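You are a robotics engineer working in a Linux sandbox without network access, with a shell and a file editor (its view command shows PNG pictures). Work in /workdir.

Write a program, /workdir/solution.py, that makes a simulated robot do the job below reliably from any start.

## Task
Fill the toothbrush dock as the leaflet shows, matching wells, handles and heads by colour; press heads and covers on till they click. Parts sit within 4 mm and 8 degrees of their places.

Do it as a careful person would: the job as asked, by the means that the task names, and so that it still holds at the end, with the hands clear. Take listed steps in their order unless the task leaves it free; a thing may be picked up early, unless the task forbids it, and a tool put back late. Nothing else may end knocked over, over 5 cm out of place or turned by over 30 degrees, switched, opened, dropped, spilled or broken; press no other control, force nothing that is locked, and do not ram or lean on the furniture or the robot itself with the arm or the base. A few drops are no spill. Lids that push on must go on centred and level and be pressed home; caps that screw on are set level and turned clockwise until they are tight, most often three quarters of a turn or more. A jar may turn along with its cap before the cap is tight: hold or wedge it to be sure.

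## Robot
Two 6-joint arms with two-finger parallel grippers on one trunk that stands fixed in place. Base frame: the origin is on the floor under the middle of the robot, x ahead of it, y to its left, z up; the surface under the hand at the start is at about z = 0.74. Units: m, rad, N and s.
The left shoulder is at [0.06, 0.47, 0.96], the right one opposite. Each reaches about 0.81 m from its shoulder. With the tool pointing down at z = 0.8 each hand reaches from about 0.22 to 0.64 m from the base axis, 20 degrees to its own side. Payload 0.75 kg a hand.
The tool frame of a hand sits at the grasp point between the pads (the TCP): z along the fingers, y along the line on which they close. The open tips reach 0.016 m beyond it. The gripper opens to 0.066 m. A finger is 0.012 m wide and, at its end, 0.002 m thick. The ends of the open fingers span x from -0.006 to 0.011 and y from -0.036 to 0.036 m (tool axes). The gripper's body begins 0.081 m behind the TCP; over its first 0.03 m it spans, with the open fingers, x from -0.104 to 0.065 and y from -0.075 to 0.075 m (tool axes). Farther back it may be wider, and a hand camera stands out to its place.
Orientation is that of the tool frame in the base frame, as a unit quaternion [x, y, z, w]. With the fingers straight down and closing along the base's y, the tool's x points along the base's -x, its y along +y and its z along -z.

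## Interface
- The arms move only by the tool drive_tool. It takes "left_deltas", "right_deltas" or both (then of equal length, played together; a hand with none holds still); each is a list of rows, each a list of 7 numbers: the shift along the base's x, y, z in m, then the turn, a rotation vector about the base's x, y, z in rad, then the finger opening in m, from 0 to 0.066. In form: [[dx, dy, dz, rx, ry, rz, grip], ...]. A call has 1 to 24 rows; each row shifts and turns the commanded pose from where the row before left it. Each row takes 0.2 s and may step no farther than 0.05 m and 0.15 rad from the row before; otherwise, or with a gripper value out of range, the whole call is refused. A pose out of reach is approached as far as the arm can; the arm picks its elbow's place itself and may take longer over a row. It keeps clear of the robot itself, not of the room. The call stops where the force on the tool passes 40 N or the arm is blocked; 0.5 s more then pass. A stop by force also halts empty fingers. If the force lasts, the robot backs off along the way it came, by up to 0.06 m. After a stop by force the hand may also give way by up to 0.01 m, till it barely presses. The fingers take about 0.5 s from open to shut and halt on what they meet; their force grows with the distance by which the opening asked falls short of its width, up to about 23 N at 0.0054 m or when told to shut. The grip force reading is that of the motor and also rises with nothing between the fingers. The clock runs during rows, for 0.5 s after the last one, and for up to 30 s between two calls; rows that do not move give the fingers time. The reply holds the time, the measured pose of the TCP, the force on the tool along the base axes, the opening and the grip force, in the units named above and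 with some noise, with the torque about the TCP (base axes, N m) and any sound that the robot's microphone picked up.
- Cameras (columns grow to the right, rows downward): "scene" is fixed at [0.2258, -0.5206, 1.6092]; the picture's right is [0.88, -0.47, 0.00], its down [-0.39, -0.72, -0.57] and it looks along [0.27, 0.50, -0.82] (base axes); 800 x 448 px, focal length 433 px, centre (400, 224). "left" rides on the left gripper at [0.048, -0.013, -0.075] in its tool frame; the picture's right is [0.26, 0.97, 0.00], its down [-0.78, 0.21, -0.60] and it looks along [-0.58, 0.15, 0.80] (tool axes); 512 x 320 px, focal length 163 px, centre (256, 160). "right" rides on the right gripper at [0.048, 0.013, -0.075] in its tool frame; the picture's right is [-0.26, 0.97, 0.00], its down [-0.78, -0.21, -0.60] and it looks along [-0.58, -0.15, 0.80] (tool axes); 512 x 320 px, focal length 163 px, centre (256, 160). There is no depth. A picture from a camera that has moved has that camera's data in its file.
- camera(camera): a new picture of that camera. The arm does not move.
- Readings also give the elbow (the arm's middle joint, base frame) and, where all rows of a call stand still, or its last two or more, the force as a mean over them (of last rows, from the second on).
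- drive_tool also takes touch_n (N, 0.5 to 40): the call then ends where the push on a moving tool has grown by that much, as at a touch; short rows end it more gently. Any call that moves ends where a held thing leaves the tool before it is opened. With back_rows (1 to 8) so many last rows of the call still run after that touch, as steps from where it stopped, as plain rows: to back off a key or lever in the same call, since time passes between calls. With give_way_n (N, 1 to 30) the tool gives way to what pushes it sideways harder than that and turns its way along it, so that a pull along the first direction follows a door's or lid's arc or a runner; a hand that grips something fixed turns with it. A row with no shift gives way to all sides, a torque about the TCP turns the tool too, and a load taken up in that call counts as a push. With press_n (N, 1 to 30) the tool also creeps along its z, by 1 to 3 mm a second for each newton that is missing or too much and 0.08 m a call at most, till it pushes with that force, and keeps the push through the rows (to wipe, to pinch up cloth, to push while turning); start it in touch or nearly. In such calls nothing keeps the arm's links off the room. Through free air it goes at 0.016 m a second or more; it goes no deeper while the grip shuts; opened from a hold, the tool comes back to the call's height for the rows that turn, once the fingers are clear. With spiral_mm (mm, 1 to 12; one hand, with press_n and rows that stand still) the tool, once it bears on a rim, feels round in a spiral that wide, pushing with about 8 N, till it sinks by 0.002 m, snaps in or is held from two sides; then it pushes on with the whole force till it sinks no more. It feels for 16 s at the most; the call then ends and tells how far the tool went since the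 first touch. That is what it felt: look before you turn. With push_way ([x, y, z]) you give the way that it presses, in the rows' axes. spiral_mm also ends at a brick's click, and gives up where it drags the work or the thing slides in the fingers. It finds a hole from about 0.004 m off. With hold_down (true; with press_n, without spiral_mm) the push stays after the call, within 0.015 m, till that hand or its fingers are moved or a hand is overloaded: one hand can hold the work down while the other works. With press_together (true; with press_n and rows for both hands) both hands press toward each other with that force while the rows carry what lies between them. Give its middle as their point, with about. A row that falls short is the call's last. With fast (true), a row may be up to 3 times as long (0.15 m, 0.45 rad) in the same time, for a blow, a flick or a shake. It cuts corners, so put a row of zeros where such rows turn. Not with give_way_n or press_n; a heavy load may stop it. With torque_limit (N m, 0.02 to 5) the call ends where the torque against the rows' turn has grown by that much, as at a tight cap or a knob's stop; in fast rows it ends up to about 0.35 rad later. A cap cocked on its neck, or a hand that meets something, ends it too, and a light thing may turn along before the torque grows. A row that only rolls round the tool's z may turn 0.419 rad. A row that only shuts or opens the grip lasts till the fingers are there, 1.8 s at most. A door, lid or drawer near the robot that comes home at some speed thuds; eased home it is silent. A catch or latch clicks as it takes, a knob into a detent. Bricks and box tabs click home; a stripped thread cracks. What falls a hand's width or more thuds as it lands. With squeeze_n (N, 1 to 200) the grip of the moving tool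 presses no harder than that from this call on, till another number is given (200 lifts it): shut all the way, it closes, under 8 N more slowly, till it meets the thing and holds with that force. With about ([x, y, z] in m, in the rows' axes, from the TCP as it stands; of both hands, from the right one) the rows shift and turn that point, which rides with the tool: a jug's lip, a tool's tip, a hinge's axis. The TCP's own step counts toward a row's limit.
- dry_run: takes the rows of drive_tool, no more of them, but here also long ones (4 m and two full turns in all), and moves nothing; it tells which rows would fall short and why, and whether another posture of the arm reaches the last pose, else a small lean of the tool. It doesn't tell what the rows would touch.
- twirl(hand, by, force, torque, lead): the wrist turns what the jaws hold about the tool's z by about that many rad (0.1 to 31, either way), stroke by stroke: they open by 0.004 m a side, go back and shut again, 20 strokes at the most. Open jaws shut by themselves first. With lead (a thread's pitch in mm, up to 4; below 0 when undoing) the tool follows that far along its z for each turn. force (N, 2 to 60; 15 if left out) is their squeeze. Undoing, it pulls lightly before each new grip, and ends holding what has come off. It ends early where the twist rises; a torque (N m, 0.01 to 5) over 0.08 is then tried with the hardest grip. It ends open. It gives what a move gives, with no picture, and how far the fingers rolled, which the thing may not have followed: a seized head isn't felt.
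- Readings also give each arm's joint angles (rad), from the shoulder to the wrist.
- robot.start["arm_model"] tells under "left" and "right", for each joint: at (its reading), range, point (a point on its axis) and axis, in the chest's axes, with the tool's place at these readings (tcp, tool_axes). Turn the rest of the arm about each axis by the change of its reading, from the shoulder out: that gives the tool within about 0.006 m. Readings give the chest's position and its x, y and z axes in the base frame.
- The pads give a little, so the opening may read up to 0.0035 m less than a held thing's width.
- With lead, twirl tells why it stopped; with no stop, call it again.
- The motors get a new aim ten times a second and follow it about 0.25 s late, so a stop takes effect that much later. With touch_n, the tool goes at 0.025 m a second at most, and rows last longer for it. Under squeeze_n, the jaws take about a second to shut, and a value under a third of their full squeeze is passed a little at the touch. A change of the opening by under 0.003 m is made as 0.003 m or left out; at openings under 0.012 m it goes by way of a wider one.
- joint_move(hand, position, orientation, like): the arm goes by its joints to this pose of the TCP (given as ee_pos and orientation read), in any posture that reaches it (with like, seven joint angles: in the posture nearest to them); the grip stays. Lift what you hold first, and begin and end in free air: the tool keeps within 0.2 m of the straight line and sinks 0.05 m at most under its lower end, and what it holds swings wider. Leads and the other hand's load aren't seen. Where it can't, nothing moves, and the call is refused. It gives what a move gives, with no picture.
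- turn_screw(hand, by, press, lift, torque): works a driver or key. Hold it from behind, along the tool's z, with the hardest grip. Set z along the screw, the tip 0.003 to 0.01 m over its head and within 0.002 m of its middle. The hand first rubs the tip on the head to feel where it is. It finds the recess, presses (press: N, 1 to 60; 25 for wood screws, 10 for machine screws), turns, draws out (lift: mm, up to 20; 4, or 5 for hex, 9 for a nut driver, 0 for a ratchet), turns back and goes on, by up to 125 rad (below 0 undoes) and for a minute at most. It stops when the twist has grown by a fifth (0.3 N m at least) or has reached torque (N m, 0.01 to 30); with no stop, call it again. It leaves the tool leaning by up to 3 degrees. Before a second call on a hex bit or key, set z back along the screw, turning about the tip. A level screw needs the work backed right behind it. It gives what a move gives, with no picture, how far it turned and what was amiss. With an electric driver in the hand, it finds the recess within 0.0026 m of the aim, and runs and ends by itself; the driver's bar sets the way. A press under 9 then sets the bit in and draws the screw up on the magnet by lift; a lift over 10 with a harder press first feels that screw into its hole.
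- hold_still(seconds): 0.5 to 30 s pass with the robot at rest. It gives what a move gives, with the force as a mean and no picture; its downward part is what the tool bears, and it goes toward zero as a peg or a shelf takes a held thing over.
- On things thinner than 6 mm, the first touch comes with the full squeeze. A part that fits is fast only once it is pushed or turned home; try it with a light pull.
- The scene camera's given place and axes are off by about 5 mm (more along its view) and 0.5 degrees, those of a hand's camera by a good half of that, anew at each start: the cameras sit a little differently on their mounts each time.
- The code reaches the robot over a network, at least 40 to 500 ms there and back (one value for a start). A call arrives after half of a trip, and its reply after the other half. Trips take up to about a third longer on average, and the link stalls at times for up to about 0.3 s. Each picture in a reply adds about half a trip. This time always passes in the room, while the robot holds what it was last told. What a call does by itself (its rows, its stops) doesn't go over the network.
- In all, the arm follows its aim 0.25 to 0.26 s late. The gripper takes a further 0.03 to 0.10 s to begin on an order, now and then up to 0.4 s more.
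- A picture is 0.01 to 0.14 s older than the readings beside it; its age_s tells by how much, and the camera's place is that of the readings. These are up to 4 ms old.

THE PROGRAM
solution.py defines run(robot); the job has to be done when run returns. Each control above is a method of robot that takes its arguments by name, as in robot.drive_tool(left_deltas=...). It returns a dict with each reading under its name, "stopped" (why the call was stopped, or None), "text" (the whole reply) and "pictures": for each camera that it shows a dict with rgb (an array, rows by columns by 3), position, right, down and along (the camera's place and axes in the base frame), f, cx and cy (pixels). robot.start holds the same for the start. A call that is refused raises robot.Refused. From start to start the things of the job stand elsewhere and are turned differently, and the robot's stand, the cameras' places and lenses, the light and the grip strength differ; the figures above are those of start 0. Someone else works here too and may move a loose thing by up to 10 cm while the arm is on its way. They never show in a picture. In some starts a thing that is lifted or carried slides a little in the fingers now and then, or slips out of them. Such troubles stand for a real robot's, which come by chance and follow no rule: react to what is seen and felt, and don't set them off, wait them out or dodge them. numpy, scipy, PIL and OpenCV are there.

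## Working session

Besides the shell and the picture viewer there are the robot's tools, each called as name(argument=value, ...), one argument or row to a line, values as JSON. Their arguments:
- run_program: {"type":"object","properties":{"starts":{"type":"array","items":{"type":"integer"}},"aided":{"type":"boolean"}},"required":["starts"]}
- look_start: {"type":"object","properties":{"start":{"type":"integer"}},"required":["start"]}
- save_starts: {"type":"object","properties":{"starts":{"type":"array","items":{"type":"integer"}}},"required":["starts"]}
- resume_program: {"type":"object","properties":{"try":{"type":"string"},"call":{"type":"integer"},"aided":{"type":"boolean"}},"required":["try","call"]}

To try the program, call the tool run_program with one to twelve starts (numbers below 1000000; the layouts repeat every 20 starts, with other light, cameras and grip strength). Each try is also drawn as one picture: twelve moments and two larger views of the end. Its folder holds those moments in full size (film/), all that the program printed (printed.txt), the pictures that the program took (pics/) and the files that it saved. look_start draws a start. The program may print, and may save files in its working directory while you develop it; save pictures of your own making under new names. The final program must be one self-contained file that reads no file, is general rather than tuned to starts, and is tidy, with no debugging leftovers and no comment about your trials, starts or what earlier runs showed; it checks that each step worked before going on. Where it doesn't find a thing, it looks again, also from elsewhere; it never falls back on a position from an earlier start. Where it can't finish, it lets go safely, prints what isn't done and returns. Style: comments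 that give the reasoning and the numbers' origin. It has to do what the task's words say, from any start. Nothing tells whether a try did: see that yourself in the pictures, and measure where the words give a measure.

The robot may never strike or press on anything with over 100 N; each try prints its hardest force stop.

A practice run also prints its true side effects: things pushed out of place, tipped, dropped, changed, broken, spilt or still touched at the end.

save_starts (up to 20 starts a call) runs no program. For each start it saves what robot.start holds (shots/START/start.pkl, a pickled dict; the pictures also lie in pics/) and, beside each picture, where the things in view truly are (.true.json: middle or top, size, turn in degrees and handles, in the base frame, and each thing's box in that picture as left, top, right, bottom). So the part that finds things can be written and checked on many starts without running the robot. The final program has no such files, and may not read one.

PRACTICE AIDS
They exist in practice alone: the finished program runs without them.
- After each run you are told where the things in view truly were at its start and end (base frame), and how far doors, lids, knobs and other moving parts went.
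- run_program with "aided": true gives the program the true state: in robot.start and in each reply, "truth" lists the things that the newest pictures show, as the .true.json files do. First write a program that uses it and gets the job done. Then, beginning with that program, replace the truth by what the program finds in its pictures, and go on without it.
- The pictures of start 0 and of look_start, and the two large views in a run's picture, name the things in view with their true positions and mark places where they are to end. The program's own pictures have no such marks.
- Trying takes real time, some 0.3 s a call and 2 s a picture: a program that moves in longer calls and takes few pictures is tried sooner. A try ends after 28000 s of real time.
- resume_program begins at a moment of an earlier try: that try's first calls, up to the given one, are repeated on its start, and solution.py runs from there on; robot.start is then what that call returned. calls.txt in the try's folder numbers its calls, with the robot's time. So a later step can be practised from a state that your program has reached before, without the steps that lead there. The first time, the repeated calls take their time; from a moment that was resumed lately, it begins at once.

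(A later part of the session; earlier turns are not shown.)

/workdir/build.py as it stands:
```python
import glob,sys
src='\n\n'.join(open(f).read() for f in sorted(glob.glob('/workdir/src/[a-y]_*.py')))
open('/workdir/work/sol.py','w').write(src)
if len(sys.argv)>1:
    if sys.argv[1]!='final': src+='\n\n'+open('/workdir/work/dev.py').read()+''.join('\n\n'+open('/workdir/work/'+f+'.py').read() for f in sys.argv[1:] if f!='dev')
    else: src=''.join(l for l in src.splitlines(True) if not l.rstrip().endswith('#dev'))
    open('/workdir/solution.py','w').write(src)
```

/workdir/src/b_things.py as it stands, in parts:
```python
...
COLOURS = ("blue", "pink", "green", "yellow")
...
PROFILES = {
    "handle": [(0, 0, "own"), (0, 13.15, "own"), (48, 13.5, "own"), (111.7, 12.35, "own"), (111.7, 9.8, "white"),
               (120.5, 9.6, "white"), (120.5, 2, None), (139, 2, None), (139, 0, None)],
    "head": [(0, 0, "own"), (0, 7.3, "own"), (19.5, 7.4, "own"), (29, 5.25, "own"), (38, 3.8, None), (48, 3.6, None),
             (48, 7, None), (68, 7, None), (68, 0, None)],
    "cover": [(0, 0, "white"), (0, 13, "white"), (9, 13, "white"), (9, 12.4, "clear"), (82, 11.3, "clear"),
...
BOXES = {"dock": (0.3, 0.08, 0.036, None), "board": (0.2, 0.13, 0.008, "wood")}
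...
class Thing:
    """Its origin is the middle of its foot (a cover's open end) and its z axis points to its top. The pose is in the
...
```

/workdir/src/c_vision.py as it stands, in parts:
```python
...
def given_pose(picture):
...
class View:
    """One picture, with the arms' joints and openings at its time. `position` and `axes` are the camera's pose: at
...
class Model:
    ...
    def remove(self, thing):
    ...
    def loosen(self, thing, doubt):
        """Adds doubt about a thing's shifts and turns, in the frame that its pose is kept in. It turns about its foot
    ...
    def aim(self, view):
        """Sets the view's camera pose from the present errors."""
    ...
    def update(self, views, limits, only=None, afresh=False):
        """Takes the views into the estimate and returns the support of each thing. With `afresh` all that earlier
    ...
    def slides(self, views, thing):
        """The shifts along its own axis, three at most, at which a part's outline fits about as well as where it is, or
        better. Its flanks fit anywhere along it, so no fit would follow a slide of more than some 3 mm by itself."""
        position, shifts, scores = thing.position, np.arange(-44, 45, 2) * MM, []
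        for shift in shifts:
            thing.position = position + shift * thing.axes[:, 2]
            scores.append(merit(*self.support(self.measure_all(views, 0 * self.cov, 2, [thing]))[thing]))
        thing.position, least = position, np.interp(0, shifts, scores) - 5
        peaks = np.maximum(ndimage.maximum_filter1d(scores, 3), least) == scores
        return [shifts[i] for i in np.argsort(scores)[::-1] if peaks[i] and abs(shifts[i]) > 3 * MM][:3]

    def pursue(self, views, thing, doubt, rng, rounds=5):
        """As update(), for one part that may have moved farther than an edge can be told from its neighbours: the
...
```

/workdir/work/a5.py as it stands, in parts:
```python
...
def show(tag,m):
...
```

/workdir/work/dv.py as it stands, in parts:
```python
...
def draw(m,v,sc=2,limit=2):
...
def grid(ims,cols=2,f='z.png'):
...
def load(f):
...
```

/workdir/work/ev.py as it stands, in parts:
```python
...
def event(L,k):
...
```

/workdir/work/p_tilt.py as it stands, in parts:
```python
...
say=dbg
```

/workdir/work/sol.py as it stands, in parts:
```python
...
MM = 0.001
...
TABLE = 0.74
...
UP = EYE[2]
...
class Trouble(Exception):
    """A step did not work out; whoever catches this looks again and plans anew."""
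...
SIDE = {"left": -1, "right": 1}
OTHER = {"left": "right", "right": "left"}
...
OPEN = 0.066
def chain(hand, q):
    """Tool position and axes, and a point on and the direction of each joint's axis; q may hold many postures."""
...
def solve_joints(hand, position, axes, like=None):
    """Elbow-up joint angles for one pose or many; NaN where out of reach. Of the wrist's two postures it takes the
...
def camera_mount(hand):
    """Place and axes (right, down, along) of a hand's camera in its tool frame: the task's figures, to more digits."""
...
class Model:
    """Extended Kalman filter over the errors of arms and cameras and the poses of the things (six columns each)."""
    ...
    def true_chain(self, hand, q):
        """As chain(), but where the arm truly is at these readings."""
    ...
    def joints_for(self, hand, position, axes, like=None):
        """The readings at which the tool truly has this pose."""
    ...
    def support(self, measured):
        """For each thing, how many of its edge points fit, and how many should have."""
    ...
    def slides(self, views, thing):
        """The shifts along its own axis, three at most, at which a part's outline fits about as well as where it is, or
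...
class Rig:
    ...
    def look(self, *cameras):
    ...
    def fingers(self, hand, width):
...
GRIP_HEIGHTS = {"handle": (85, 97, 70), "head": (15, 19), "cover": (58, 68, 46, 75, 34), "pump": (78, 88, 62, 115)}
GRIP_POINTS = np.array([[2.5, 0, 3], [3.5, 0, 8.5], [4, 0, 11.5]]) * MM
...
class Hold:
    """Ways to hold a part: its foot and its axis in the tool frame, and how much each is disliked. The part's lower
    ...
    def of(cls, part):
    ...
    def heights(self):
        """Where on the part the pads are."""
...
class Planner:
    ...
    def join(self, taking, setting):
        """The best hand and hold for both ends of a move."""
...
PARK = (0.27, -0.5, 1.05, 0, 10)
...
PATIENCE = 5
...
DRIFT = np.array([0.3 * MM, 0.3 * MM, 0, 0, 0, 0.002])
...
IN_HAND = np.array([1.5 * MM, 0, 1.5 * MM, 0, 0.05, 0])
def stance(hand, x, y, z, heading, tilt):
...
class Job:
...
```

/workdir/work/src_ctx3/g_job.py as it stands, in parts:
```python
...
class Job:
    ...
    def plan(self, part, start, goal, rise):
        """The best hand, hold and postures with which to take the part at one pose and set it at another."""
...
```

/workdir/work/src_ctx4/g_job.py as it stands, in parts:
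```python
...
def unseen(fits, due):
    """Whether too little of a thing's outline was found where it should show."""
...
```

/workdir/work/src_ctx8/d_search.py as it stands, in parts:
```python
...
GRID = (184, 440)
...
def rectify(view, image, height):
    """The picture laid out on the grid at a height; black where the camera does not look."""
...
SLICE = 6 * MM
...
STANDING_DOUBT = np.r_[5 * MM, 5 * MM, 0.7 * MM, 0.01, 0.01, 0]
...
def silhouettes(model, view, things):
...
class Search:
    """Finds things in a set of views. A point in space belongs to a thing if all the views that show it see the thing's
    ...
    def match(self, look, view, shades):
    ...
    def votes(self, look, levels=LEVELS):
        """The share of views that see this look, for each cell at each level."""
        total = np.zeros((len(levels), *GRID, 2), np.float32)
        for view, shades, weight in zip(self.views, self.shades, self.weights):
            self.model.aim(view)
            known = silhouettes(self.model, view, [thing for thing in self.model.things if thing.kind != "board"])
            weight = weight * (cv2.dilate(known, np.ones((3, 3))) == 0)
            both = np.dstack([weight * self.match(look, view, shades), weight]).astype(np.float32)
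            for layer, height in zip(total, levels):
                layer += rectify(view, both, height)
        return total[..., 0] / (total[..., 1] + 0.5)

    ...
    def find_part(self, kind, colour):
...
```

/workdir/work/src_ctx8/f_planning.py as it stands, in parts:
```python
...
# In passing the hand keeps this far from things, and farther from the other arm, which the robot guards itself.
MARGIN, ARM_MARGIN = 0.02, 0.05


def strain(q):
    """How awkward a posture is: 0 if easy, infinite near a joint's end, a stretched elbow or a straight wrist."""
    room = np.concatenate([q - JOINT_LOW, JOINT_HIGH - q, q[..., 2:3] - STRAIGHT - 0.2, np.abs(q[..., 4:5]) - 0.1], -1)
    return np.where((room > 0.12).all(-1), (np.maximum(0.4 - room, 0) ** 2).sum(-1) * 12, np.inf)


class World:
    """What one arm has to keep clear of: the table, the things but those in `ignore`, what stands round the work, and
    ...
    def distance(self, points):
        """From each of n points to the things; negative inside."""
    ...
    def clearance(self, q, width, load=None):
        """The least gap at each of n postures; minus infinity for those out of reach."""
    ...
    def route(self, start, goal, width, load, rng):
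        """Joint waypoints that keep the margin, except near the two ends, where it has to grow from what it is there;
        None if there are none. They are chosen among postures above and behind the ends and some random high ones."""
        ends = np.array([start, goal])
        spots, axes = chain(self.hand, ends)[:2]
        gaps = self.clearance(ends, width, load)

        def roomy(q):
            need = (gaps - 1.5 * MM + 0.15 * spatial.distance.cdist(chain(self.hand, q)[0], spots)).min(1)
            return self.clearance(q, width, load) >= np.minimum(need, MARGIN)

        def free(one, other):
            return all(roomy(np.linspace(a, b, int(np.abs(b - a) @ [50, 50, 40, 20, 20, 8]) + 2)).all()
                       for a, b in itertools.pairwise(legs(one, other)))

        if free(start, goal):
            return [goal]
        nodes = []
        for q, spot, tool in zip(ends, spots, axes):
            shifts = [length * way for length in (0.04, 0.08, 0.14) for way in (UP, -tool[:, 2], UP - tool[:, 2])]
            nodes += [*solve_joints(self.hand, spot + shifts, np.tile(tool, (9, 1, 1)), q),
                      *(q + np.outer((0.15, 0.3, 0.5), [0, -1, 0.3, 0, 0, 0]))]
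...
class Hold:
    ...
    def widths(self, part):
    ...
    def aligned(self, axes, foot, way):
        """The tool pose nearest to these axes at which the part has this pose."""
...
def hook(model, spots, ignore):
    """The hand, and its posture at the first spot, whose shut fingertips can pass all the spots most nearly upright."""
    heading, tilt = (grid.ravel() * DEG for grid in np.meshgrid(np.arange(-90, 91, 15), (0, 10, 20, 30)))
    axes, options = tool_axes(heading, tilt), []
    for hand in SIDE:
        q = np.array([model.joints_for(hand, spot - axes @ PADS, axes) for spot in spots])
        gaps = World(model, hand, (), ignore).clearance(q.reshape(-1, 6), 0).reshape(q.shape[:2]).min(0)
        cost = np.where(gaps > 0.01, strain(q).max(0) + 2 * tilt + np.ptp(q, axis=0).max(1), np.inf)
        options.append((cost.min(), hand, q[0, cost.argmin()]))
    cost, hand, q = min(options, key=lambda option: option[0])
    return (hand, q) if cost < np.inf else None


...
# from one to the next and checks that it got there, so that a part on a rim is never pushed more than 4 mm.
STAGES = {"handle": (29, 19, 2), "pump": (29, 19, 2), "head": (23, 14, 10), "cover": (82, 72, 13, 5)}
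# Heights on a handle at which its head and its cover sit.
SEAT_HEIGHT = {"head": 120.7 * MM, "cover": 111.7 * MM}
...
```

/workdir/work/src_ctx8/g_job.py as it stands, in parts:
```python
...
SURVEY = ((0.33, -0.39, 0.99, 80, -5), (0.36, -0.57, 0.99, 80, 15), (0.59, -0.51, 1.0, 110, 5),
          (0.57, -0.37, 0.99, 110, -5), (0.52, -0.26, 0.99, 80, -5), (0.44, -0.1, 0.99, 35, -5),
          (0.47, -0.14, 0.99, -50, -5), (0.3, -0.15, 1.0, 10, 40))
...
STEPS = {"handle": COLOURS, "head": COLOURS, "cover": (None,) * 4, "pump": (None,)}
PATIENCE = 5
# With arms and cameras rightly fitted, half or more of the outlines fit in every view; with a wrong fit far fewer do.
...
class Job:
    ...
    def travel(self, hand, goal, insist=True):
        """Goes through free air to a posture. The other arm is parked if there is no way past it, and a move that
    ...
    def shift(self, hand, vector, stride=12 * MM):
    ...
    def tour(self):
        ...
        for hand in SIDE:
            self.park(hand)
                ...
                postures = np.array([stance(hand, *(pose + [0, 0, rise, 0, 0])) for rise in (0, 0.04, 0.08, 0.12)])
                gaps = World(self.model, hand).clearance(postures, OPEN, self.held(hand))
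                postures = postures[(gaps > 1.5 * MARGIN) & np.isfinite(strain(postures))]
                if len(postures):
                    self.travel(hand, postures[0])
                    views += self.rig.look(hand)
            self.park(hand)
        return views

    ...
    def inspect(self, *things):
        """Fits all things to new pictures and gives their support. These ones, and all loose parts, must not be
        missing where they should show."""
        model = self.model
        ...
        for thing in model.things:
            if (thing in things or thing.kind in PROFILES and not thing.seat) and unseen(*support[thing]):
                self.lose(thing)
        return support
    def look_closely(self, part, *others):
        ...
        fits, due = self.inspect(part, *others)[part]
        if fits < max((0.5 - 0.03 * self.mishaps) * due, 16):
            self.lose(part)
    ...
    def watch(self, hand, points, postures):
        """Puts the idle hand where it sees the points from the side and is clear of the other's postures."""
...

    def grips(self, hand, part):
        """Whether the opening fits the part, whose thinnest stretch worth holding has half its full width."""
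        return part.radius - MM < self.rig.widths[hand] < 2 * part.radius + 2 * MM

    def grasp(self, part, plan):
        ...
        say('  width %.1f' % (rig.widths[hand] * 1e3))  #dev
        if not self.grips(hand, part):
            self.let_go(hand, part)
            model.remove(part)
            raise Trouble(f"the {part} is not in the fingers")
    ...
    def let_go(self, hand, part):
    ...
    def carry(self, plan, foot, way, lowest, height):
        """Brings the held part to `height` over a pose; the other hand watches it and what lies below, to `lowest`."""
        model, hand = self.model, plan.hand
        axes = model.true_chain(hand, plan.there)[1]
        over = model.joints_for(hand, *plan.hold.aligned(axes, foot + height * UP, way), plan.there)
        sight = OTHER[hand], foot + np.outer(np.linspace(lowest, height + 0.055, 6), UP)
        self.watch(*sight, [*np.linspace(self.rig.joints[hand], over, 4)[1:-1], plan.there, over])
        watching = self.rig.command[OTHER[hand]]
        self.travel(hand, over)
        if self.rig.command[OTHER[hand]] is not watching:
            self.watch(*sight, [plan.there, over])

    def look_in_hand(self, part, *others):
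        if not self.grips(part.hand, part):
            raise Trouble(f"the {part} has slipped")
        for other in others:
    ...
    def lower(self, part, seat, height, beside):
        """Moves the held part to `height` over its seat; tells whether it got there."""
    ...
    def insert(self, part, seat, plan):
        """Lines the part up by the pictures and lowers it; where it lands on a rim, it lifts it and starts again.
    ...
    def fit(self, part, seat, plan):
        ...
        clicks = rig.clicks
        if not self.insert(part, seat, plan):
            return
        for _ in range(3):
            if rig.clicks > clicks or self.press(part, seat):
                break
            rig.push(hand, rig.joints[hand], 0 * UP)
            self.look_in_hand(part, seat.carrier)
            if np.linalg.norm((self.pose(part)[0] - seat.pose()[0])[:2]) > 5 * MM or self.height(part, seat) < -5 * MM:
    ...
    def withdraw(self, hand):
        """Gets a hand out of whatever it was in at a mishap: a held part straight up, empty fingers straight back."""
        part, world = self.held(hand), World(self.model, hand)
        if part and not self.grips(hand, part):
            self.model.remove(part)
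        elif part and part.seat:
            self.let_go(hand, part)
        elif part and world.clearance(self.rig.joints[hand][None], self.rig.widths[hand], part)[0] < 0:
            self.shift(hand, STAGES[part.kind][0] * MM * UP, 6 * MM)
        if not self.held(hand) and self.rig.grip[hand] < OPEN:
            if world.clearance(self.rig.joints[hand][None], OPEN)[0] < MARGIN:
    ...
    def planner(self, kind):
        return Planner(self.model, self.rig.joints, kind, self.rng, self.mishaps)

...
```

View /workdir/work/z.png

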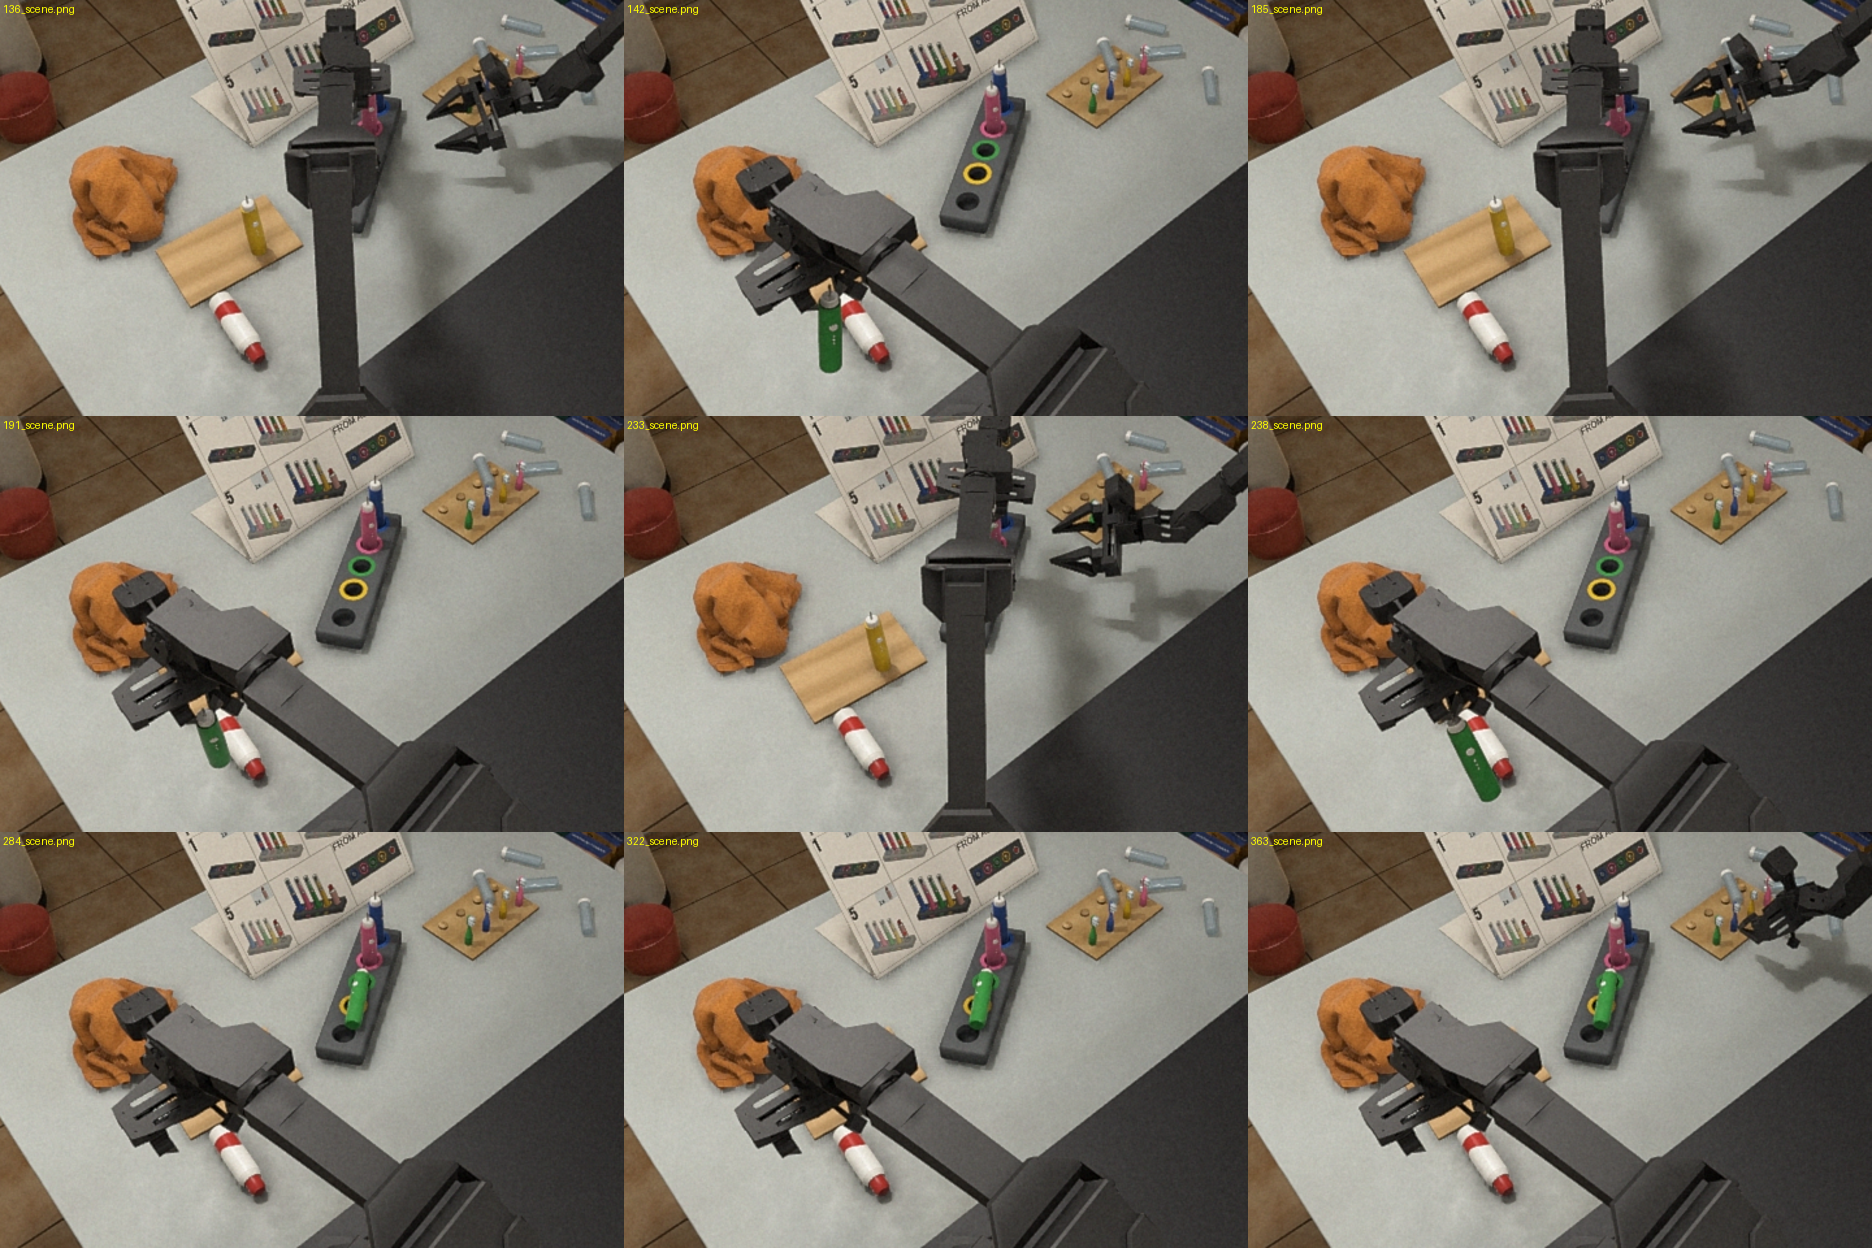

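```bash
cd /workdir/runs/027_start707; ls film; sed -n '225,290p' calls.txt | awk '{printf "%s:%s:%s ",$1,$2,substr($4,1,1)}'; cd pics; python3 /workdir/work/mont.py ../film/04*.png ../film/08*.png 378_scene.png $(ls *left.png | awk -F_ '$1>238 && $1<262') -c 4 -s 0.6
```

```text
00_0s.png
01_75s.png
02_175s.png
03_290s.png
04_485s.png
05_646s.png
06_759s.png
07_832s.png
08_924s.png
09_987s.png
10_1029s.png
11_1124s.png
225:499.4:d 226:499.4:c 227:502.5:d 228:502.6:c 229:505.8:d 230:505.9:c 231:508.4:d 232:508.4:c 233:511.9:d 234:512.0:c 235:517.4:d 236:518.2:d 237:518.3:c 238:522.5:d 239:522.5:c 240:527.6:d 241:540.7:d 242:543.1:d 243:548.5:d 244:549.7:d 245:551.7:d 246:557.1:d 247:558.3:d 248:563.8:d 249:566.1:d 250:566.2:c 251:571.5:d 252:571.5:c 253:574.6:d 254:574.7:c 255:577.9:d 256:578.0:c 257:580.2:d 258:580.3:c 259:583.1:d 260:583.1:c 261:588.6:d 262:590.4:d 263:590.5:c 264:595.9:d 265:596.7:d 266:596.8:c 267:601.8:d 268:606.0:d 269:606.1:c 270:609.4:d 271:609.5:c 272:613.7:d 273:613.8:c 274:616.0:d 275:616.1:c 276:619.0:d 277:619.0:c 278:624.5:d 279:625.9:d 280:625.9:c 281:630.8:d 282:630.9:c 283:635.9:d 284:644.1:d 285:645.7:d 286:645.8:c 287:650.5:d 288:650.5:c 289:653.4:d 290:653.5:c 
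```

View /workdir/work/z.png

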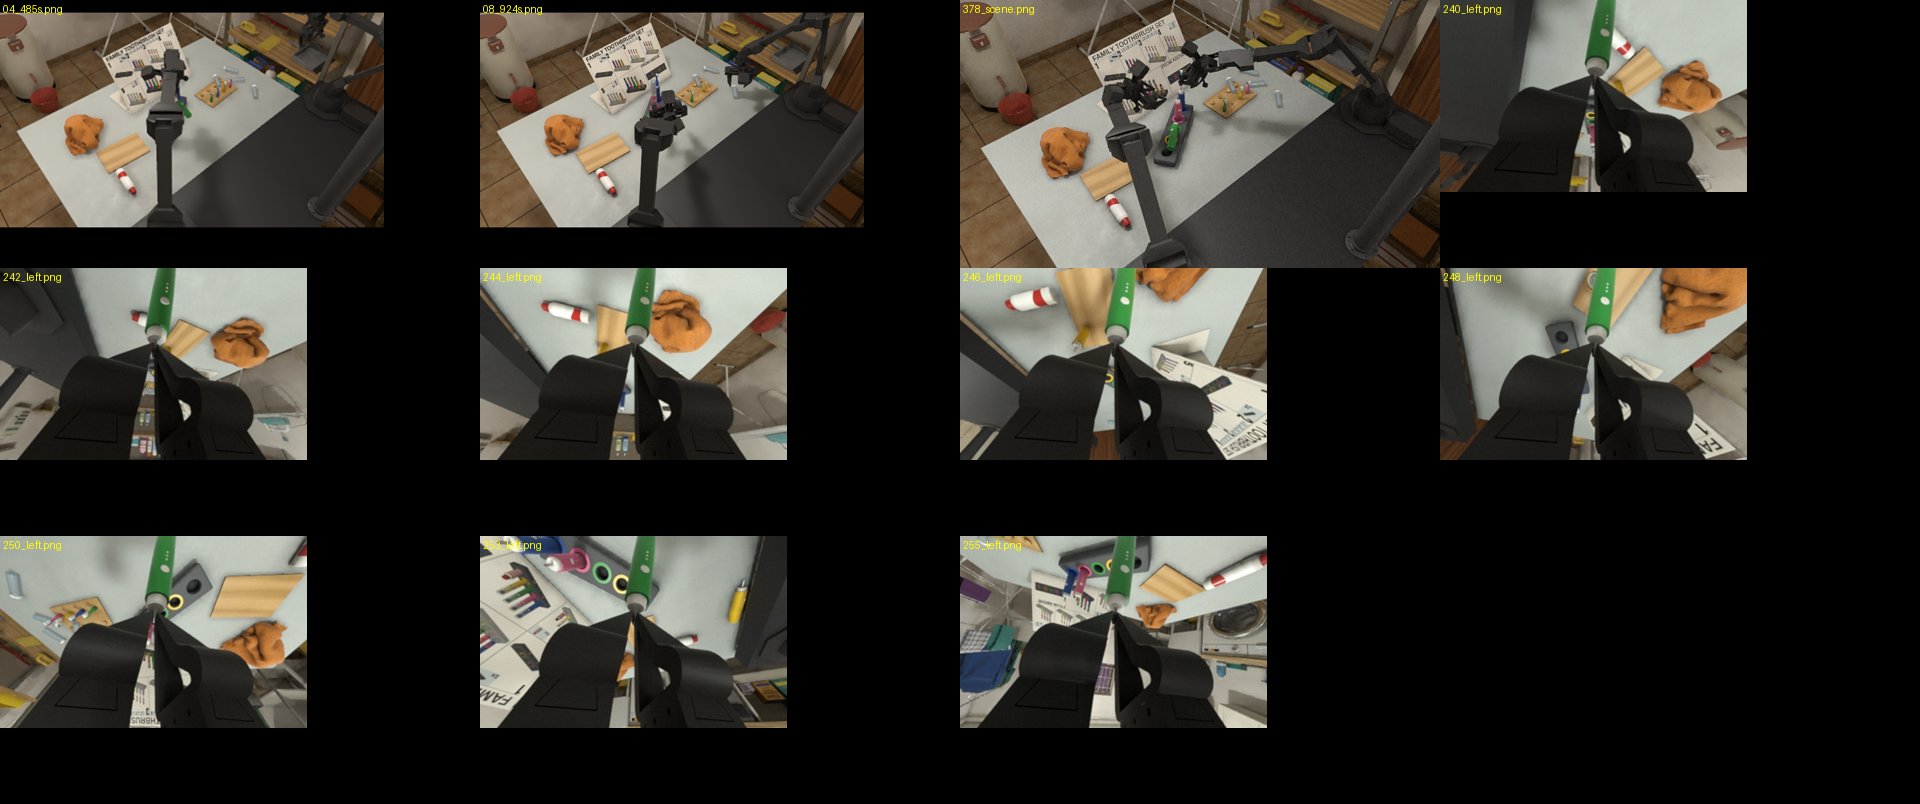

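```bash
cd /workdir/work; export OMP_NUM_THREADS=1 OPENBLAS_NUM_THREADS=1; cat > t75.py <<'E'
"""t75.py RUN...: true slides of held parts between looks; small openings"""
from ev import *
import os
for run in sys.argv[1:]:
    if not os.path.exists(f'../runs/{run}/log.pkl'): continue
    L=pickle.load(open(f'../runs/{run}/log.pkl','rb')); last=None; out=[]
    for k,(n,err,things) in enumerate(L['events']):
        held=[t for t in things if t[4]]
        if not held: last=None; continue
        kind,col,p,R,hand=held[0]; m=Model(); m.errors=pickle.loads(err); v=L['views'][n-1]
        o,A=m.true_chain(hand,v['joints'][hand])[:2]; th=Thing(kind,col,p,R); c=o+A@(p+R[:,2]*th.length/2)
        T=[t for w in L['views'][n-3:n] for t in w['truth'] if kind==t['name'].split()[-1] and (col not in COLOURS or col in t['name'])]
        if not T: continue
        t=min(T,key=lambda t:np.linalg.norm(c-t['centre'])); loc=(np.array(t['centre'])-o)@A
        grip=th.length/2+(GRIP_POINTS[1]-loc)@R[:,2]
        ref=min(GRIP_HEIGHTS[kind],key=lambda h:abs(h*MM-grip)) if last is None or last[0]!=(kind,col) else last[1]*1e3
        if last is None or last[0]!=(kind,col): out.append(f'{kind[:2]}{grip*1e3:.0f}')
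        elif abs(grip*1e3-ref)>3: out.append(f'>>{grip*1e3:.0f}(w{v["widths"][hand]*1e3:.1f})')
        last=(kind,col),grip
    w=sorted({round(x*1e3,1) for v in L['views'] for x in v['widths'].values() if x<0.009})
    print(run,' '.join(out),w,flush=True)
E
python3 t75.py $(ls ../runs | grep -E '^(019|023|028)')
```

```text
019_start10 ha79 ha81 ha94 ha80 ha83 co47 he18 he19 he19 he19 co52 co50 co56 co59 pu79 pu116 []
019_start13 ha79 ha80 ha80 ha80 he17 he19 he19 he18 he19 co67 co67 co66 co45 co46 []
019_start15 ha95 ha81 ha81 ha80 he17 he19 he19 he19 co52 co58 co57 co57 pu76 []
019_start16 ha79 ha80 ha79 ha80 he19 he18 he19 he17 he18 co68 co51 co56 co56 co69 co66 pu76 []
019_start17 ha99 ha78 ha80 ha80 he20 he19 he19 he18 he18 co70 co56 co56 co60 co59 pu73 []
019_start18 ha97 ha81 ha79 ha80 co70 he17 he19 he18 he19 co56 co57 co44 co34 pu73 []
019_start19 ha96 ha82 ha93 ha81 co47 he17 he18 he16 he18 he18 co65 co72 co73 co69 pu74 []
019_start3 ha80 ha80 ha78 ha80 he18 he19 he17 he19 he18 he18 he18 co56 co71 co67 co50 pu87 []
019_start5 ha97 ha82 ha91 ha80 co57 co45 he17 he17 he17 he16 he17 he17 co66 co68 co56 co58 pu72 []
019_start7 ha99 >>103(w24.1) ha81 ha82 ha79 he19 he19 he17 he19 co58 co58 co71 co59 pu78 []
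019_start8 ha99 ha81 ha99 ha83 co75 he17 he18 he18 he18 he18 co54 >>59(w24.2) ha68 co66 co61 co53 co59 co53 pu60 pu72 []
019_start9 ha92 ha93 ha79 ha80 co76 co57 he18 he14 he18 he20 he19 he19 co52 co55 co68 co53 co58 pu73 pu74 []
023_start21 ha90 ha80 ha84 ha84 he18 he19 he17 he20 he17 co62 co59 co75 co33 pu76 []
023_start23 ha78 ha81 ha79 ha80 he17 he19 he19 he18 he18 he19 he18 he19 co58 co68 co52 co58 co50 co35 co57 pu82 []
023_start31 ha80 ha79 ha80 ha80 co67 co45 he20 he18 he18 he17 he18 he16 co51 co51 co57 co61 co58 co51 pu75 []
023_start33 ha82 ha81 ha79 ha79 he17 he18 he18 he19 co58 co58 co64 co67 pu116 []
023_start34 ha82 ha82 ha80 ha82 he18 he18 he18 he18 co52 co50 co45 co54 pu73 pu84 []
023_start40 pu76 ha82 ha81 ha79 ha80 co50 he19 he20 he21 he17 co57 co57 co57 co71 pu73 []
023_start42 ha78 ha79 ha80 ha79 he19 he20 he18 he19 he19 he19 co53 co56 co58 co57 co52 co57 co51 pu72 []
023_start44 ha96 ha79 ha80 ha80 co66 he19 he18 he15 he18 he19 co52 co75 co59 co58 pu77 []
023_start45 ha99 ha80 ha92 ha80 co56 co58 he19 he17 he18 he19 he18 co66 co55 co56 co55 pu72 []
023_start46 ha92 ha81 ha79 ha80 co52 co67 he19 pu78 []
023_start47 ha97 ha80 ha81 ha80 he19 he18 he18 he18 co59 co57 co57 co56 pu79 []
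023_start8 ha98 ha83 ha98 ha81 co67 co75 he18 he18 he21 he19 he18 co53 co56 co58 co60 co52 pu80 pu72 []
028_start1025 ha101 ha80 ha92 ha82 co48 co58 he19 he18 he19 he20 he19 co67 co57 co56 co56 pu72 []
028_start301 ha80 >>101(w24.4) >>106(w24.0) >>113(w24.0) pu74 []
028_start402 ha79 >>86(w25.1) >>88(w25.0) pu78 []
028_start707 ha96 ha80 ha81 ha81 he17 he17 he18 he19 co58 co60 co57 co58 pu79 []
```

```bash
cd /workdir; sed -n 1,45p src/d_search.py; cat runs/027_start707/pics/286_left.json | head -c 600; echo; ls runs/027_start707/pics/*.png | awk -F/ '{print $4}' | awk -F_ '$1>=284 && $1<=363' | tr '\n' ' '
```

```text
# ---------------------------------------------------------------- finding the things

# The part of the table that the hands can reach, as a grid of cells: rows along x, columns along y.
CELL = 3 * MM
CORNER = np.array([0.24, -0.66])
GRID = (184, 440)
CELLS = CORNER + CELL * np.moveaxis(np.indices(GRID), 0, -1)
DOCK_DOUBT = [0.03, 0.03, 0, 0, 0, 0.2]


def rectify(view, image, height):
    """The picture laid out on the grid at a height; black where the camera does not look."""
    plane = np.array([[0, CELL, CORNER[0]], [CELL, 0, CORNER[1]], [0, 0, height]])
    plane[:, 2] -= view.position
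    lens = np.array([[view.focal, 0, view.centre[0]], [0, view.focal, view.centre[1]], [0, 0, 1]])
    mapping = lens @ view.axes.T @ plane
    flat = cv2.warpPerspective(image, mapping, GRID[::-1], flags=cv2.INTER_LINEAR | cv2.WARP_INVERSE_MAP)
    depth = np.add.outer(mapping[2, 1] * np.arange(GRID[0]), mapping[2, 0] * np.arange(GRID[1])) + mapping[2, 2]
    flat[depth < 0.02] = 0
    return flat


def sample(grid, points):
    """Values of a grid at points (x, y)."""
    return ndimage.map_coordinates(grid, np.moveaxis((points - CORNER) / CELL, -1, 0), order=1)


def shifted_grid(grid, shift):
    """Each cell gets the value that lies `shift` (x, y) from it."""
    move = np.array([[1, 0, -shift[1] / CELL], [0, 1, -shift[0] / CELL]])
    return cv2.warpAffine(grid, move, GRID[::-1])


def peak(grid):
    cell = np.unravel_index(grid.argmax(), GRID)
    return grid[cell], CELLS[cell]


def find_rings(view):
    """The row of coloured rings in one view: its strength, and for each ring seen its colour and middle. The view may
    be some degrees off, so each ring may lie 9 mm from its place in the row."""
    shades = tones(rectify(view, view.image, TABLE + BOXES["dock"][2]))
    radius = CELL * np.hypot(*(np.indices((23, 23)) - 11))
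    band, hole, beyond = (np.abs(radius - middle * MM) < half * MM for middle, half in ((20, 3), (0, 11), (30, 3)))
    kernel = band / band.sum() - hole / hole.sum() - beyond / beyond.sum()
{"position": [0.2971, 0.4119, 1.0661], "right": [0.9902, 0.1394, 0.009], "down": [0.1093, -0.8128, 0.5722], "along": [0.0871, -0.5657, -0.82], "f": 162.7, "cx": 256.0, "cy": 160.0, "age_s": 0.022}
284_scene.png 286_left.png 288_left.png 290_left.png 292_left.png 294_left.png 297_left.png 301_left.png 304_right.png 306_right.png 308_right.png 310_right.png 312_right.png 315_right.png 318_right.png 322_scene.png 324_left.png 326_left.png 328_left.png 330_left.png 332_left.png 334_left.png 336_left.png 338_left.png 342_right.png 344_right.png 346_right.png 348_right.png 350_right.png 352_right.png 354_right.png 356_right.png 361_left.png 362_right.png 363_scene.png 
```

```bash
cd /workdir; python3 - <<'E'
def sub(p,a,b):
    s=open(p).read(); assert s.count(a)==1,(p,a,s.count(a)); open(p,'w').write(s.replace(a,b))
sub('src/c_vision.py','np.arange(-44, 45, 2) * MM','np.arange(-60, 25, 2) * MM')
sub('src/d_search.py','''        """The share of views that see this look, for each cell at each level."""
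        total = np.zeros((len(levels), *GRID, 2), np.float32)
        for view, shades, weight in zip(self.views, self.shades, self.weights):
            self.model.aim(view)
            known = silhouettes(self.model, view, [thing for thing in self.model.things if thing.kind != "board"])
            weight = weight * (cv2.dilate(known, np.ones((3, 3))) == 0)
            both = np.dstack([weight * self.match(look, view, shades), weight]).astype(np.float32)
            for layer, height in zip(total, levels):
                layer += rectify(view, both, height)
''','''        """The share of views that see this look, for each cell at each level. The dock hides nothing that is higher
        than it, such as a part that has dropped onto it."""
        total = np.zeros((len(levels), *GRID, 2), np.float32)
        for view, shades, weight in zip(self.views, self.shades, self.weights):
            self.model.aim(view)
            both, shown = np.dstack([weight * self.match(look, view, shades), weight]).astype(np.float32), []
            for kinds in ([*PROFILES, "dock"], PROFILES):
                known = silhouettes(self.model, view, [thing for thing in self.model.things if thing.kind in kinds])
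                shown.append(both * (cv2.dilate(known, np.ones((3, 3))) == 0)[..., None])
            for layer, height in zip(total, levels):
                layer += rectify(view, shown[int(height > TABLE + BOXES["dock"][2] + SLICE)], height)
''')
E
python3 build.py; cd work; cat > t76.py <<'E'
"""offline: find the green handle lying on the dock in 027_707's tours; in-hand looks with long slides"""
from ev import *
import json,sol
from PIL import Image
sol.dbg=print
def pic(run,name):
    d=json.load(open(f'../runs/{run}/pics/{name}.json')); d['rgb']=np.array(Image.open(f'../runs/{run}/pics/{name}.png').convert('RGB')); return d
def joints(hand,d):
    p,R=given_pose(d); o,M=camera_mount(hand); A=R@M.T; return solve_joints(hand,p-A@o,A)
L=pickle.load(open('../runs/028_start707/log.pkl','rb'))
k=[k for k,e in enumerate(L['events']) if any(t[4] and t[1]=='green' and t[0]=='handle' for t in e[2])][0]
def model():
    m,_=event(L,k); m.cov[:40,:40]*=0.05**2
    for t in m.things: m.loosen(t,DRIFT); t.doubt=STANDING_DOUBT
    return m
def views(names,w=OPEN,same=False):
    P={n:pic('027_start707',n) for n in names}; q={h:stance(h,*PARK) for h in SIDE}; V=[]
    if same: q={n.split('_')[1]:joints(n.split('_')[1],P[n]) for n in names if 'scene' not in n}
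    for n in names:
        c=n.split('_')[1]; V.append(View(c,P[n],{**q,**({c:joints(c,P[n])} if c in SIDE else {})},dict(left=w,right=OPEN)))
    return V
import glob,os
allp=sorted(os.path.basename(f)[:-4] for f in glob.glob('../runs/027_start707/pics/*.png'))
if 'dock' in sys.argv:
  for lo,hi in((284,320),(322,357)):
    m=model(); [m.remove(t) for t in list(m.things) if t.kind=='handle' and t.colour in('green','yellow')]
    V=views([n for n in allp if lo<=int(n[:3])<=hi]); m.update(V,(6,3,2)); print(Search(m,V).find_part('handle','green'))
else:
  ims=[]
  for n,w in((134,.024),(183,.018),(231,.003)):
    m=model(); V=views([f'{n}_left',f'{n+1}_right',f'{n+2}_scene'],w,True); held=[t for t in m.things if t.hand][0]; h0=Hold.of(held).heights()
    m.update(V,(10,5,2),only=[t for t in m.things if t is not held]); m.loosen(held,[0,.3*MM,0,.01,0,.01]); t0=time.time()
    print(n,m.pursue(V,held,IN_HAND,np.random.default_rng(0)),h0*1e3,Hold.of(held).heights()*1e3,held.axes[:,2],time.time()-t0)
    for v in V[:2]: m.aim(v); ims.append(draw(m,v,1))
  grid(ims,2)
E
export OMP_NUM_THREADS=1 OPENBLAS_NUM_THREADS=1; python3 t76.py dock & python3 t76.py; wait
```

```text
green handle strength 0.81 [521.14  76.17 790.98] [-0.63  0.78  0.  ]
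    green handle [526.48  78.28 788.44] [-0.68  0.73  0.02] 445.0 672.0
    green handle [451.04 160.15 789.62] [ 0.68 -0.74 -0.  ] 582.0 756.0
green handle
green handle strength 0.85 [520.96  74.84 795.01] [-0.62  0.78  0.02]
    green handle [526.6   78.11 788.19] [-0.68  0.73  0.02] 505.0 778.0
    green handle [450.75 159.77 790.27] [ 0.68 -0.73 -0.01] 656.0 856.0
green handle
134 (np.float64(79.0), np.float64(144.0)) [80.07] [117.51] [-0.33 -0.04 -0.94] 9.673942565917969
183 (np.float64(71.0), np.float64(143.0)) [80.07] [119.06] [-0.22 -0.01 -0.97] 9.609746932983398
231 (np.float64(1.0), np.float64(142.0)) [80.07] [80.07] [-0.35 -0.01 -0.94] 5.126887321472168
```

View /workdir/work/z.png

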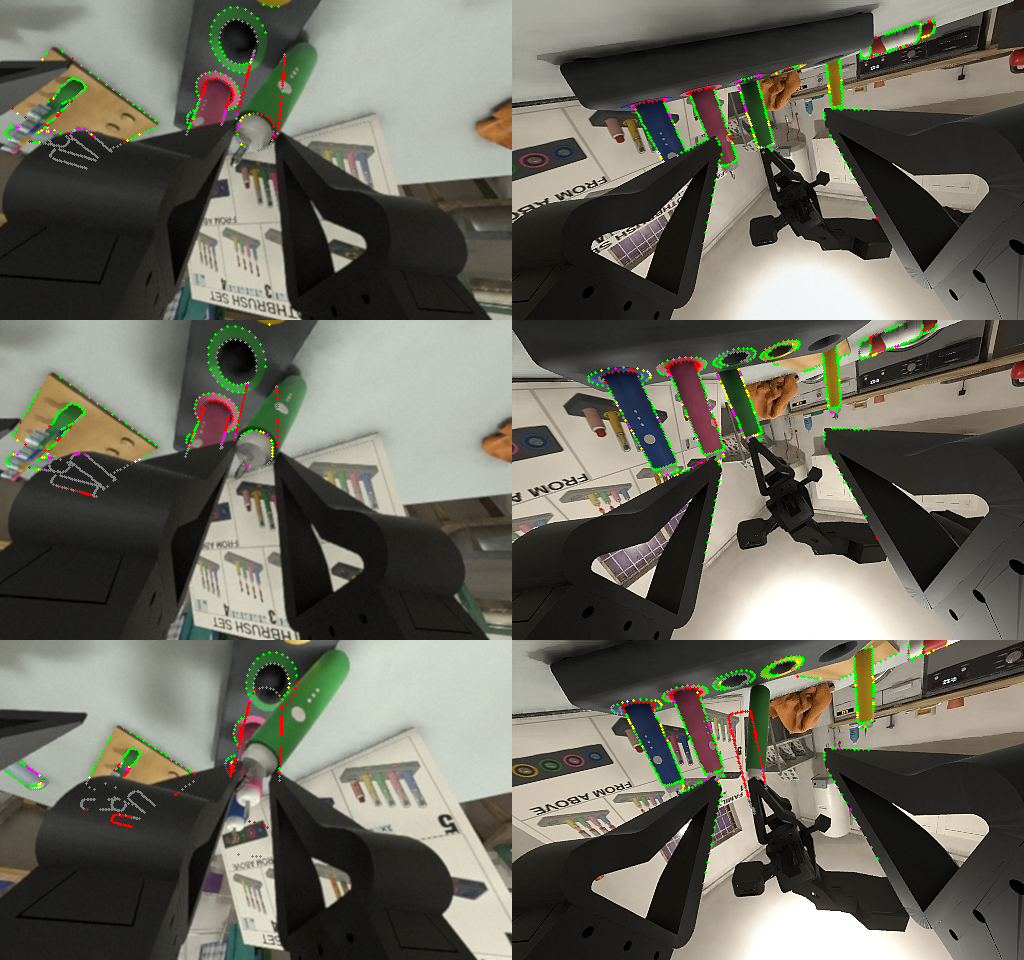

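```bash
cd /workdir; python3 - <<'E'
def sub(p,a,b):
    s=open(p).read(); assert s.count(a)==1,(p,a,s.count(a)); open(p,'w').write(s.replace(a,b))
F='src/f_planning.py'; G='src/g_job.py'
sub(F,'''MARGIN, ARM_MARGIN = 0.02, 0.05

''','''MARGIN, ARM_MARGIN = 0.02, 0.05
# A held part may slide down between the pads at any time, by up to the way from the usual grip to its top.
SLIP = 0.04


def slipped(part):
    return Thing(part.kind, part.colour, part.position - SLIP * part.axes[:, 2], part.axes)

''')
sub(F,'''        None if there are none. They are chosen among postures above and behind the ends and some random high ones."""
        ends = np.array([start, goal])
        spots, axes = chain(self.hand, ends)[:2]
        gaps = self.clearance(ends, width, load)

        def roomy(q):
            need = (gaps - 1.5 * MM + 0.15 * spatial.distance.cdist(chain(self.hand, q)[0], spots)).min(1)
            return self.clearance(q, width, load) >= np.minimum(need, MARGIN)
''','''        None if there are none. They are chosen among postures above and behind the ends and some random high ones.
        A load should also just pass if it slides."""
        ends = np.array([start, goal])
        spots, axes = chain(self.hand, ends)[:2]
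        cases = [(load, MARGIN), (slipped(load), 5 * MM)] if load else [(None, MARGIN)]
        cases = [(part, margin, self.clearance(ends, width, part)) for part, margin in cases]

        def roomy(q):
            growth = 0.15 * spatial.distance.cdist(chain(self.hand, q)[0], spots) - 1.5 * MM
            return np.all([self.clearance(q, width, part) >= np.minimum((gaps + growth).min(1), margin)
                           for part, margin, gaps in cases], 0)
''')
sub(F,'''STAGES = {"handle": (29, 19, 2), "pump": (29, 19, 2),''','''STAGES = {"handle": (29, 19, 9), "pump": (29, 19, 9),''')
sub(G,'PATIENCE = 5','PATIENCE = 8')
sub(G,'''                gaps = World(self.model, hand).clearance(postures, OPEN, self.held(hand))
                postures = postures[(gaps > 1.5 * MARGIN) & np.isfinite(strain(postures))]
                if len(postures):
                    self.travel(hand, postures[0])
                    views += self.rig.look(hand)
''','''                gaps = World(self.model, hand).clearance(postures, OPEN, load and slipped(load))
                postures = postures[(gaps > 1.5 * MARGIN) & np.isfinite(strain(postures))]
                if len(postures):
                    self.travel(hand, postures[0])
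                    views += self.rig.look(hand)
                    if load:
                        self.model.pursue(views[-1:], load, IN_HAND, self.rng)
''')
sub(G,'''        for hand in SIDE:
            for pose in SURVEY:
''','''        for hand in SIDE:
            load = self.held(hand)
            for pose in SURVEY:
''')
sub(G,'''        """Fits all things to new pictures and gives their support. These ones, and all loose parts, must not be
        missing where they should show."""''','''        """Fits all things to new pictures and gives their support. These ones must not be missing where they should
        show; nor must any loose part, unless the whole table has just been looked at."""''')
sub(G,'''            if (thing in things or thing.kind in PROFILES and not thing.seat) and unseen(*support[thing]):
''','''            watched = thing in things or thing.kind in PROFILES and not thing.seat and not self.mishaps
            if watched and unseen(*support[thing]):
''')
sub(G,'(0.5 - 0.03 * self.mishaps) * due','(0.5 - 0.03 * min(self.mishaps, 4)) * due')
sub(G,'''    def grips(self, hand, part):
        """Whether the opening fits the part, whose thinnest stretch worth holding has half its full width."""
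        return part.radius - MM < self.rig.widths[hand] < 2 * part.radius + 2 * MM
''','''    def empty(self, hand):
        """Whether the fingers have shut on nothing; a handle that has slid may still hang by its 4 mm shaft."""
        return self.rig.widths[hand] < MM
''')
sub(G,'''        if not self.grips(hand, part):
            self.let_go(hand, part)
''','''        if not part.radius - MM < rig.widths[hand] < 2 * part.radius + 2 * MM:
            self.let_go(hand, part)
''')
sub(G,'''        """Brings the held part to `height` over a pose; the other hand watches it and what lies below, to `lowest`."""
        model, hand = self.model, plan.hand
        axes = model.true_chain(hand, plan.there)[1]
        over = model.joints_for(hand, *plan.hold.aligned(axes, foot + height * UP, way), plan.there)
        sight = OTHER[hand], foot + np.outer(np.linspace(lowest, height + 0.055, 6), UP)
        self.watch(*sight, [*np.linspace(self.rig.joints[hand], over, 4)[1:-1], plan.there, over])
        watching = self.rig.command[OTHER[hand]]
        self.travel(hand, over)
        if self.rig.command[OTHER[hand]] is not watching:
            self.watch(*sight, [plan.there, over])
''','''        """Brings the held part to `height` over a pose or, as far as there is room, higher by what it may slide on the
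        way. The other hand watches it and what lies below, down to `lowest`."""
        model, hand = self.model, plan.hand
        axes, feet = model.true_chain(hand, plan.there)[1], foot + np.outer(height + np.linspace(0, SLIP, 5), UP)
        column = model.joints_for(hand, *plan.hold.aligned(axes, feet, way), plan.there)
        gaps = World(model, hand).clearance(column, self.rig.widths[hand], self.held(hand))
        roomy = np.isfinite(strain(column)) & (gaps >= min(gaps[0], 8 * MM)) & (np.abs(column - column[0]) < 0.5).all(1)
        over = column[np.cumprod(roomy[1:]).sum()]
        sight = OTHER[hand], foot + np.outer(np.linspace(lowest, height + 0.055, 6), UP)
        self.watch(*sight, [*np.linspace(self.rig.joints[hand], over, 4)[1:], plan.there, column[0]])
        watching = self.rig.command[OTHER[hand]]
        self.travel(hand, over)
        say('  over', np.cumprod(roomy[1:]).sum())  #dev
        if self.rig.command[OTHER[hand]] is not watching:
            self.watch(*sight, [over, plan.there, column[0]])
''')
sub(G,'''        if not self.grips(part.hand, part):
            raise Trouble(f"the {part} has slipped")''','''        if self.empty(part.hand):
            raise Trouble(f"the {part} has slipped out")''')
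sub(G,'''        if not self.insert(part, seat, plan):
            return
''','''        if not self.insert(part, seat, plan):
            self.withdraw(hand)
            return
        if part.kind not in SEAT_HEIGHT:
            # Nothing but its floor stops a part that is this deep in a well.
            self.lower(part, seat, 2 * MM, 0)
''')
sub(G,'''        if part and not self.grips(hand, part):
            self.model.remove(part)
        elif part and part.seat:
            self.let_go(hand, part)
        elif part and world.clearance(self.rig.joints[hand][None], self.rig.widths[hand], part)[0] < 0:
            self.shift(hand, STAGES[part.kind][0] * MM * UP, 6 * MM)
''','''        if part and self.empty(hand):
            self.model.remove(part)
        elif part and part.seat:
            self.let_go(hand, part)
        elif part:
            for _ in range(STAGES[part.kind][0] // 20 + 2):
                if world.clearance(self.rig.joints[hand][None], self.rig.widths[hand], slipped(part))[0] < 0:
                    self.shift(hand, 0.02 * UP, 6 * MM)
''')
sub(G,'kind, self.rng, self.mishaps)','kind, self.rng, min(self.mishaps, 4))')
E
grep -n "grips" src/*.py; cat work/p_tilt.py
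```

```text
def run(robot):
    job=Job(Spy(robot))
    try:
        job.survey(); job.shift_dock(); job.step('handle'); job.make_room('head')
        seats=job.open_seats('head')
        for _ in range(2):
            mv=job.planner('head').next_move(seats,[p for p in job.things('head') if not p.seat]); job.move(*mv)
            if len(job.open_seats('head'))<4: break
        part=[h.seat.carrier for h in job.things('head') if h.seat][0]
        P=job.planner('handle'); plan=P.join(P.taking(part),P.seating(part.seat))
        say('KNOCK',part,plan.cost)
        if job.grasp(part,plan):
            foot,way=part.seat.pose(); ax=job.tool(plan.hand)[1]
            way=turn(unit(np.cross(UP,ax[:,1]))*12*DEG)@way
            job.slide(plan.hand,*Hold.of(part).aligned(ax,foot+1.5*MM*UP,way),2*MM)
            job.let_go(plan.hand,part)
            part.position,part.axes=part.seat.pose()[0],EYE
            job.carry_along()
        job.survey()
        for p in job.in_wells():
            say('SITS',p,job.sits(p,p.seat),angle_between(p.axes[:,2],UP)/DEG)
            if p is part: job.straighten(p)
        job.survey()
        for p in job.in_wells(): say('SITS',p,job.sits(p,p.seat),angle_between(p.axes[:,2],UP)/DEG)
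    except Exception:
        import traceback; dbg(traceback.format_exc()); print(traceback.format_exc()[-300:])
    dump()
say=dbg
```

```bash
cd /workdir; cat > work/p_slip.py <<'E'
# practice harness: wrong in-hand estimates and drops, to exercise the recovery
_N=collections.Counter(); _grasp,_insert,_lower=Job.grasp,Job.insert,Job.lower
def _gr(s,part,plan):
    r=_grasp(s,part,plan)
    if r:
        _N['g',part.kind]+=1
        if _N['g',part.kind]==1:
            d={'handle':30,'head':12,'cover':20,'pump':20}[part.kind]; part.position=part.position+d*MM*part.axes[:,2]; say('HARNESS wrong by',d)
    return r
def _in(s,part,seat,plan):
    _N['i',part.kind]+=1
    if _N['i',part.kind]==(2 if part.kind=='pump' else 4):
        s.shift(part.hand,np.array([0.006,0.004,-0.02])); say('HARNESS drop',part)
        s.rig.fingers(part.hand,0.05); s.rig.fingers(part.hand,0); say('  width',s.rig.widths[part.hand]*1e3)
    return _insert(s,part,seat,plan)
def _lo(s,part,seat,height,beside):
    if _N['g',part.kind]==2 and part.kind=='handle' and not _N['l']:
        _N['l']=1; part.position=part.position+15*MM*part.axes[:,2]; say('HARNESS wrong by 15 late')
    return _lower(s,part,seat,height,beside)
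Job.grasp,Job.insert,Job.lower=_gr,_in,_lo
E
python3 build.py p_all p_slip
```

```text
(no output)
```

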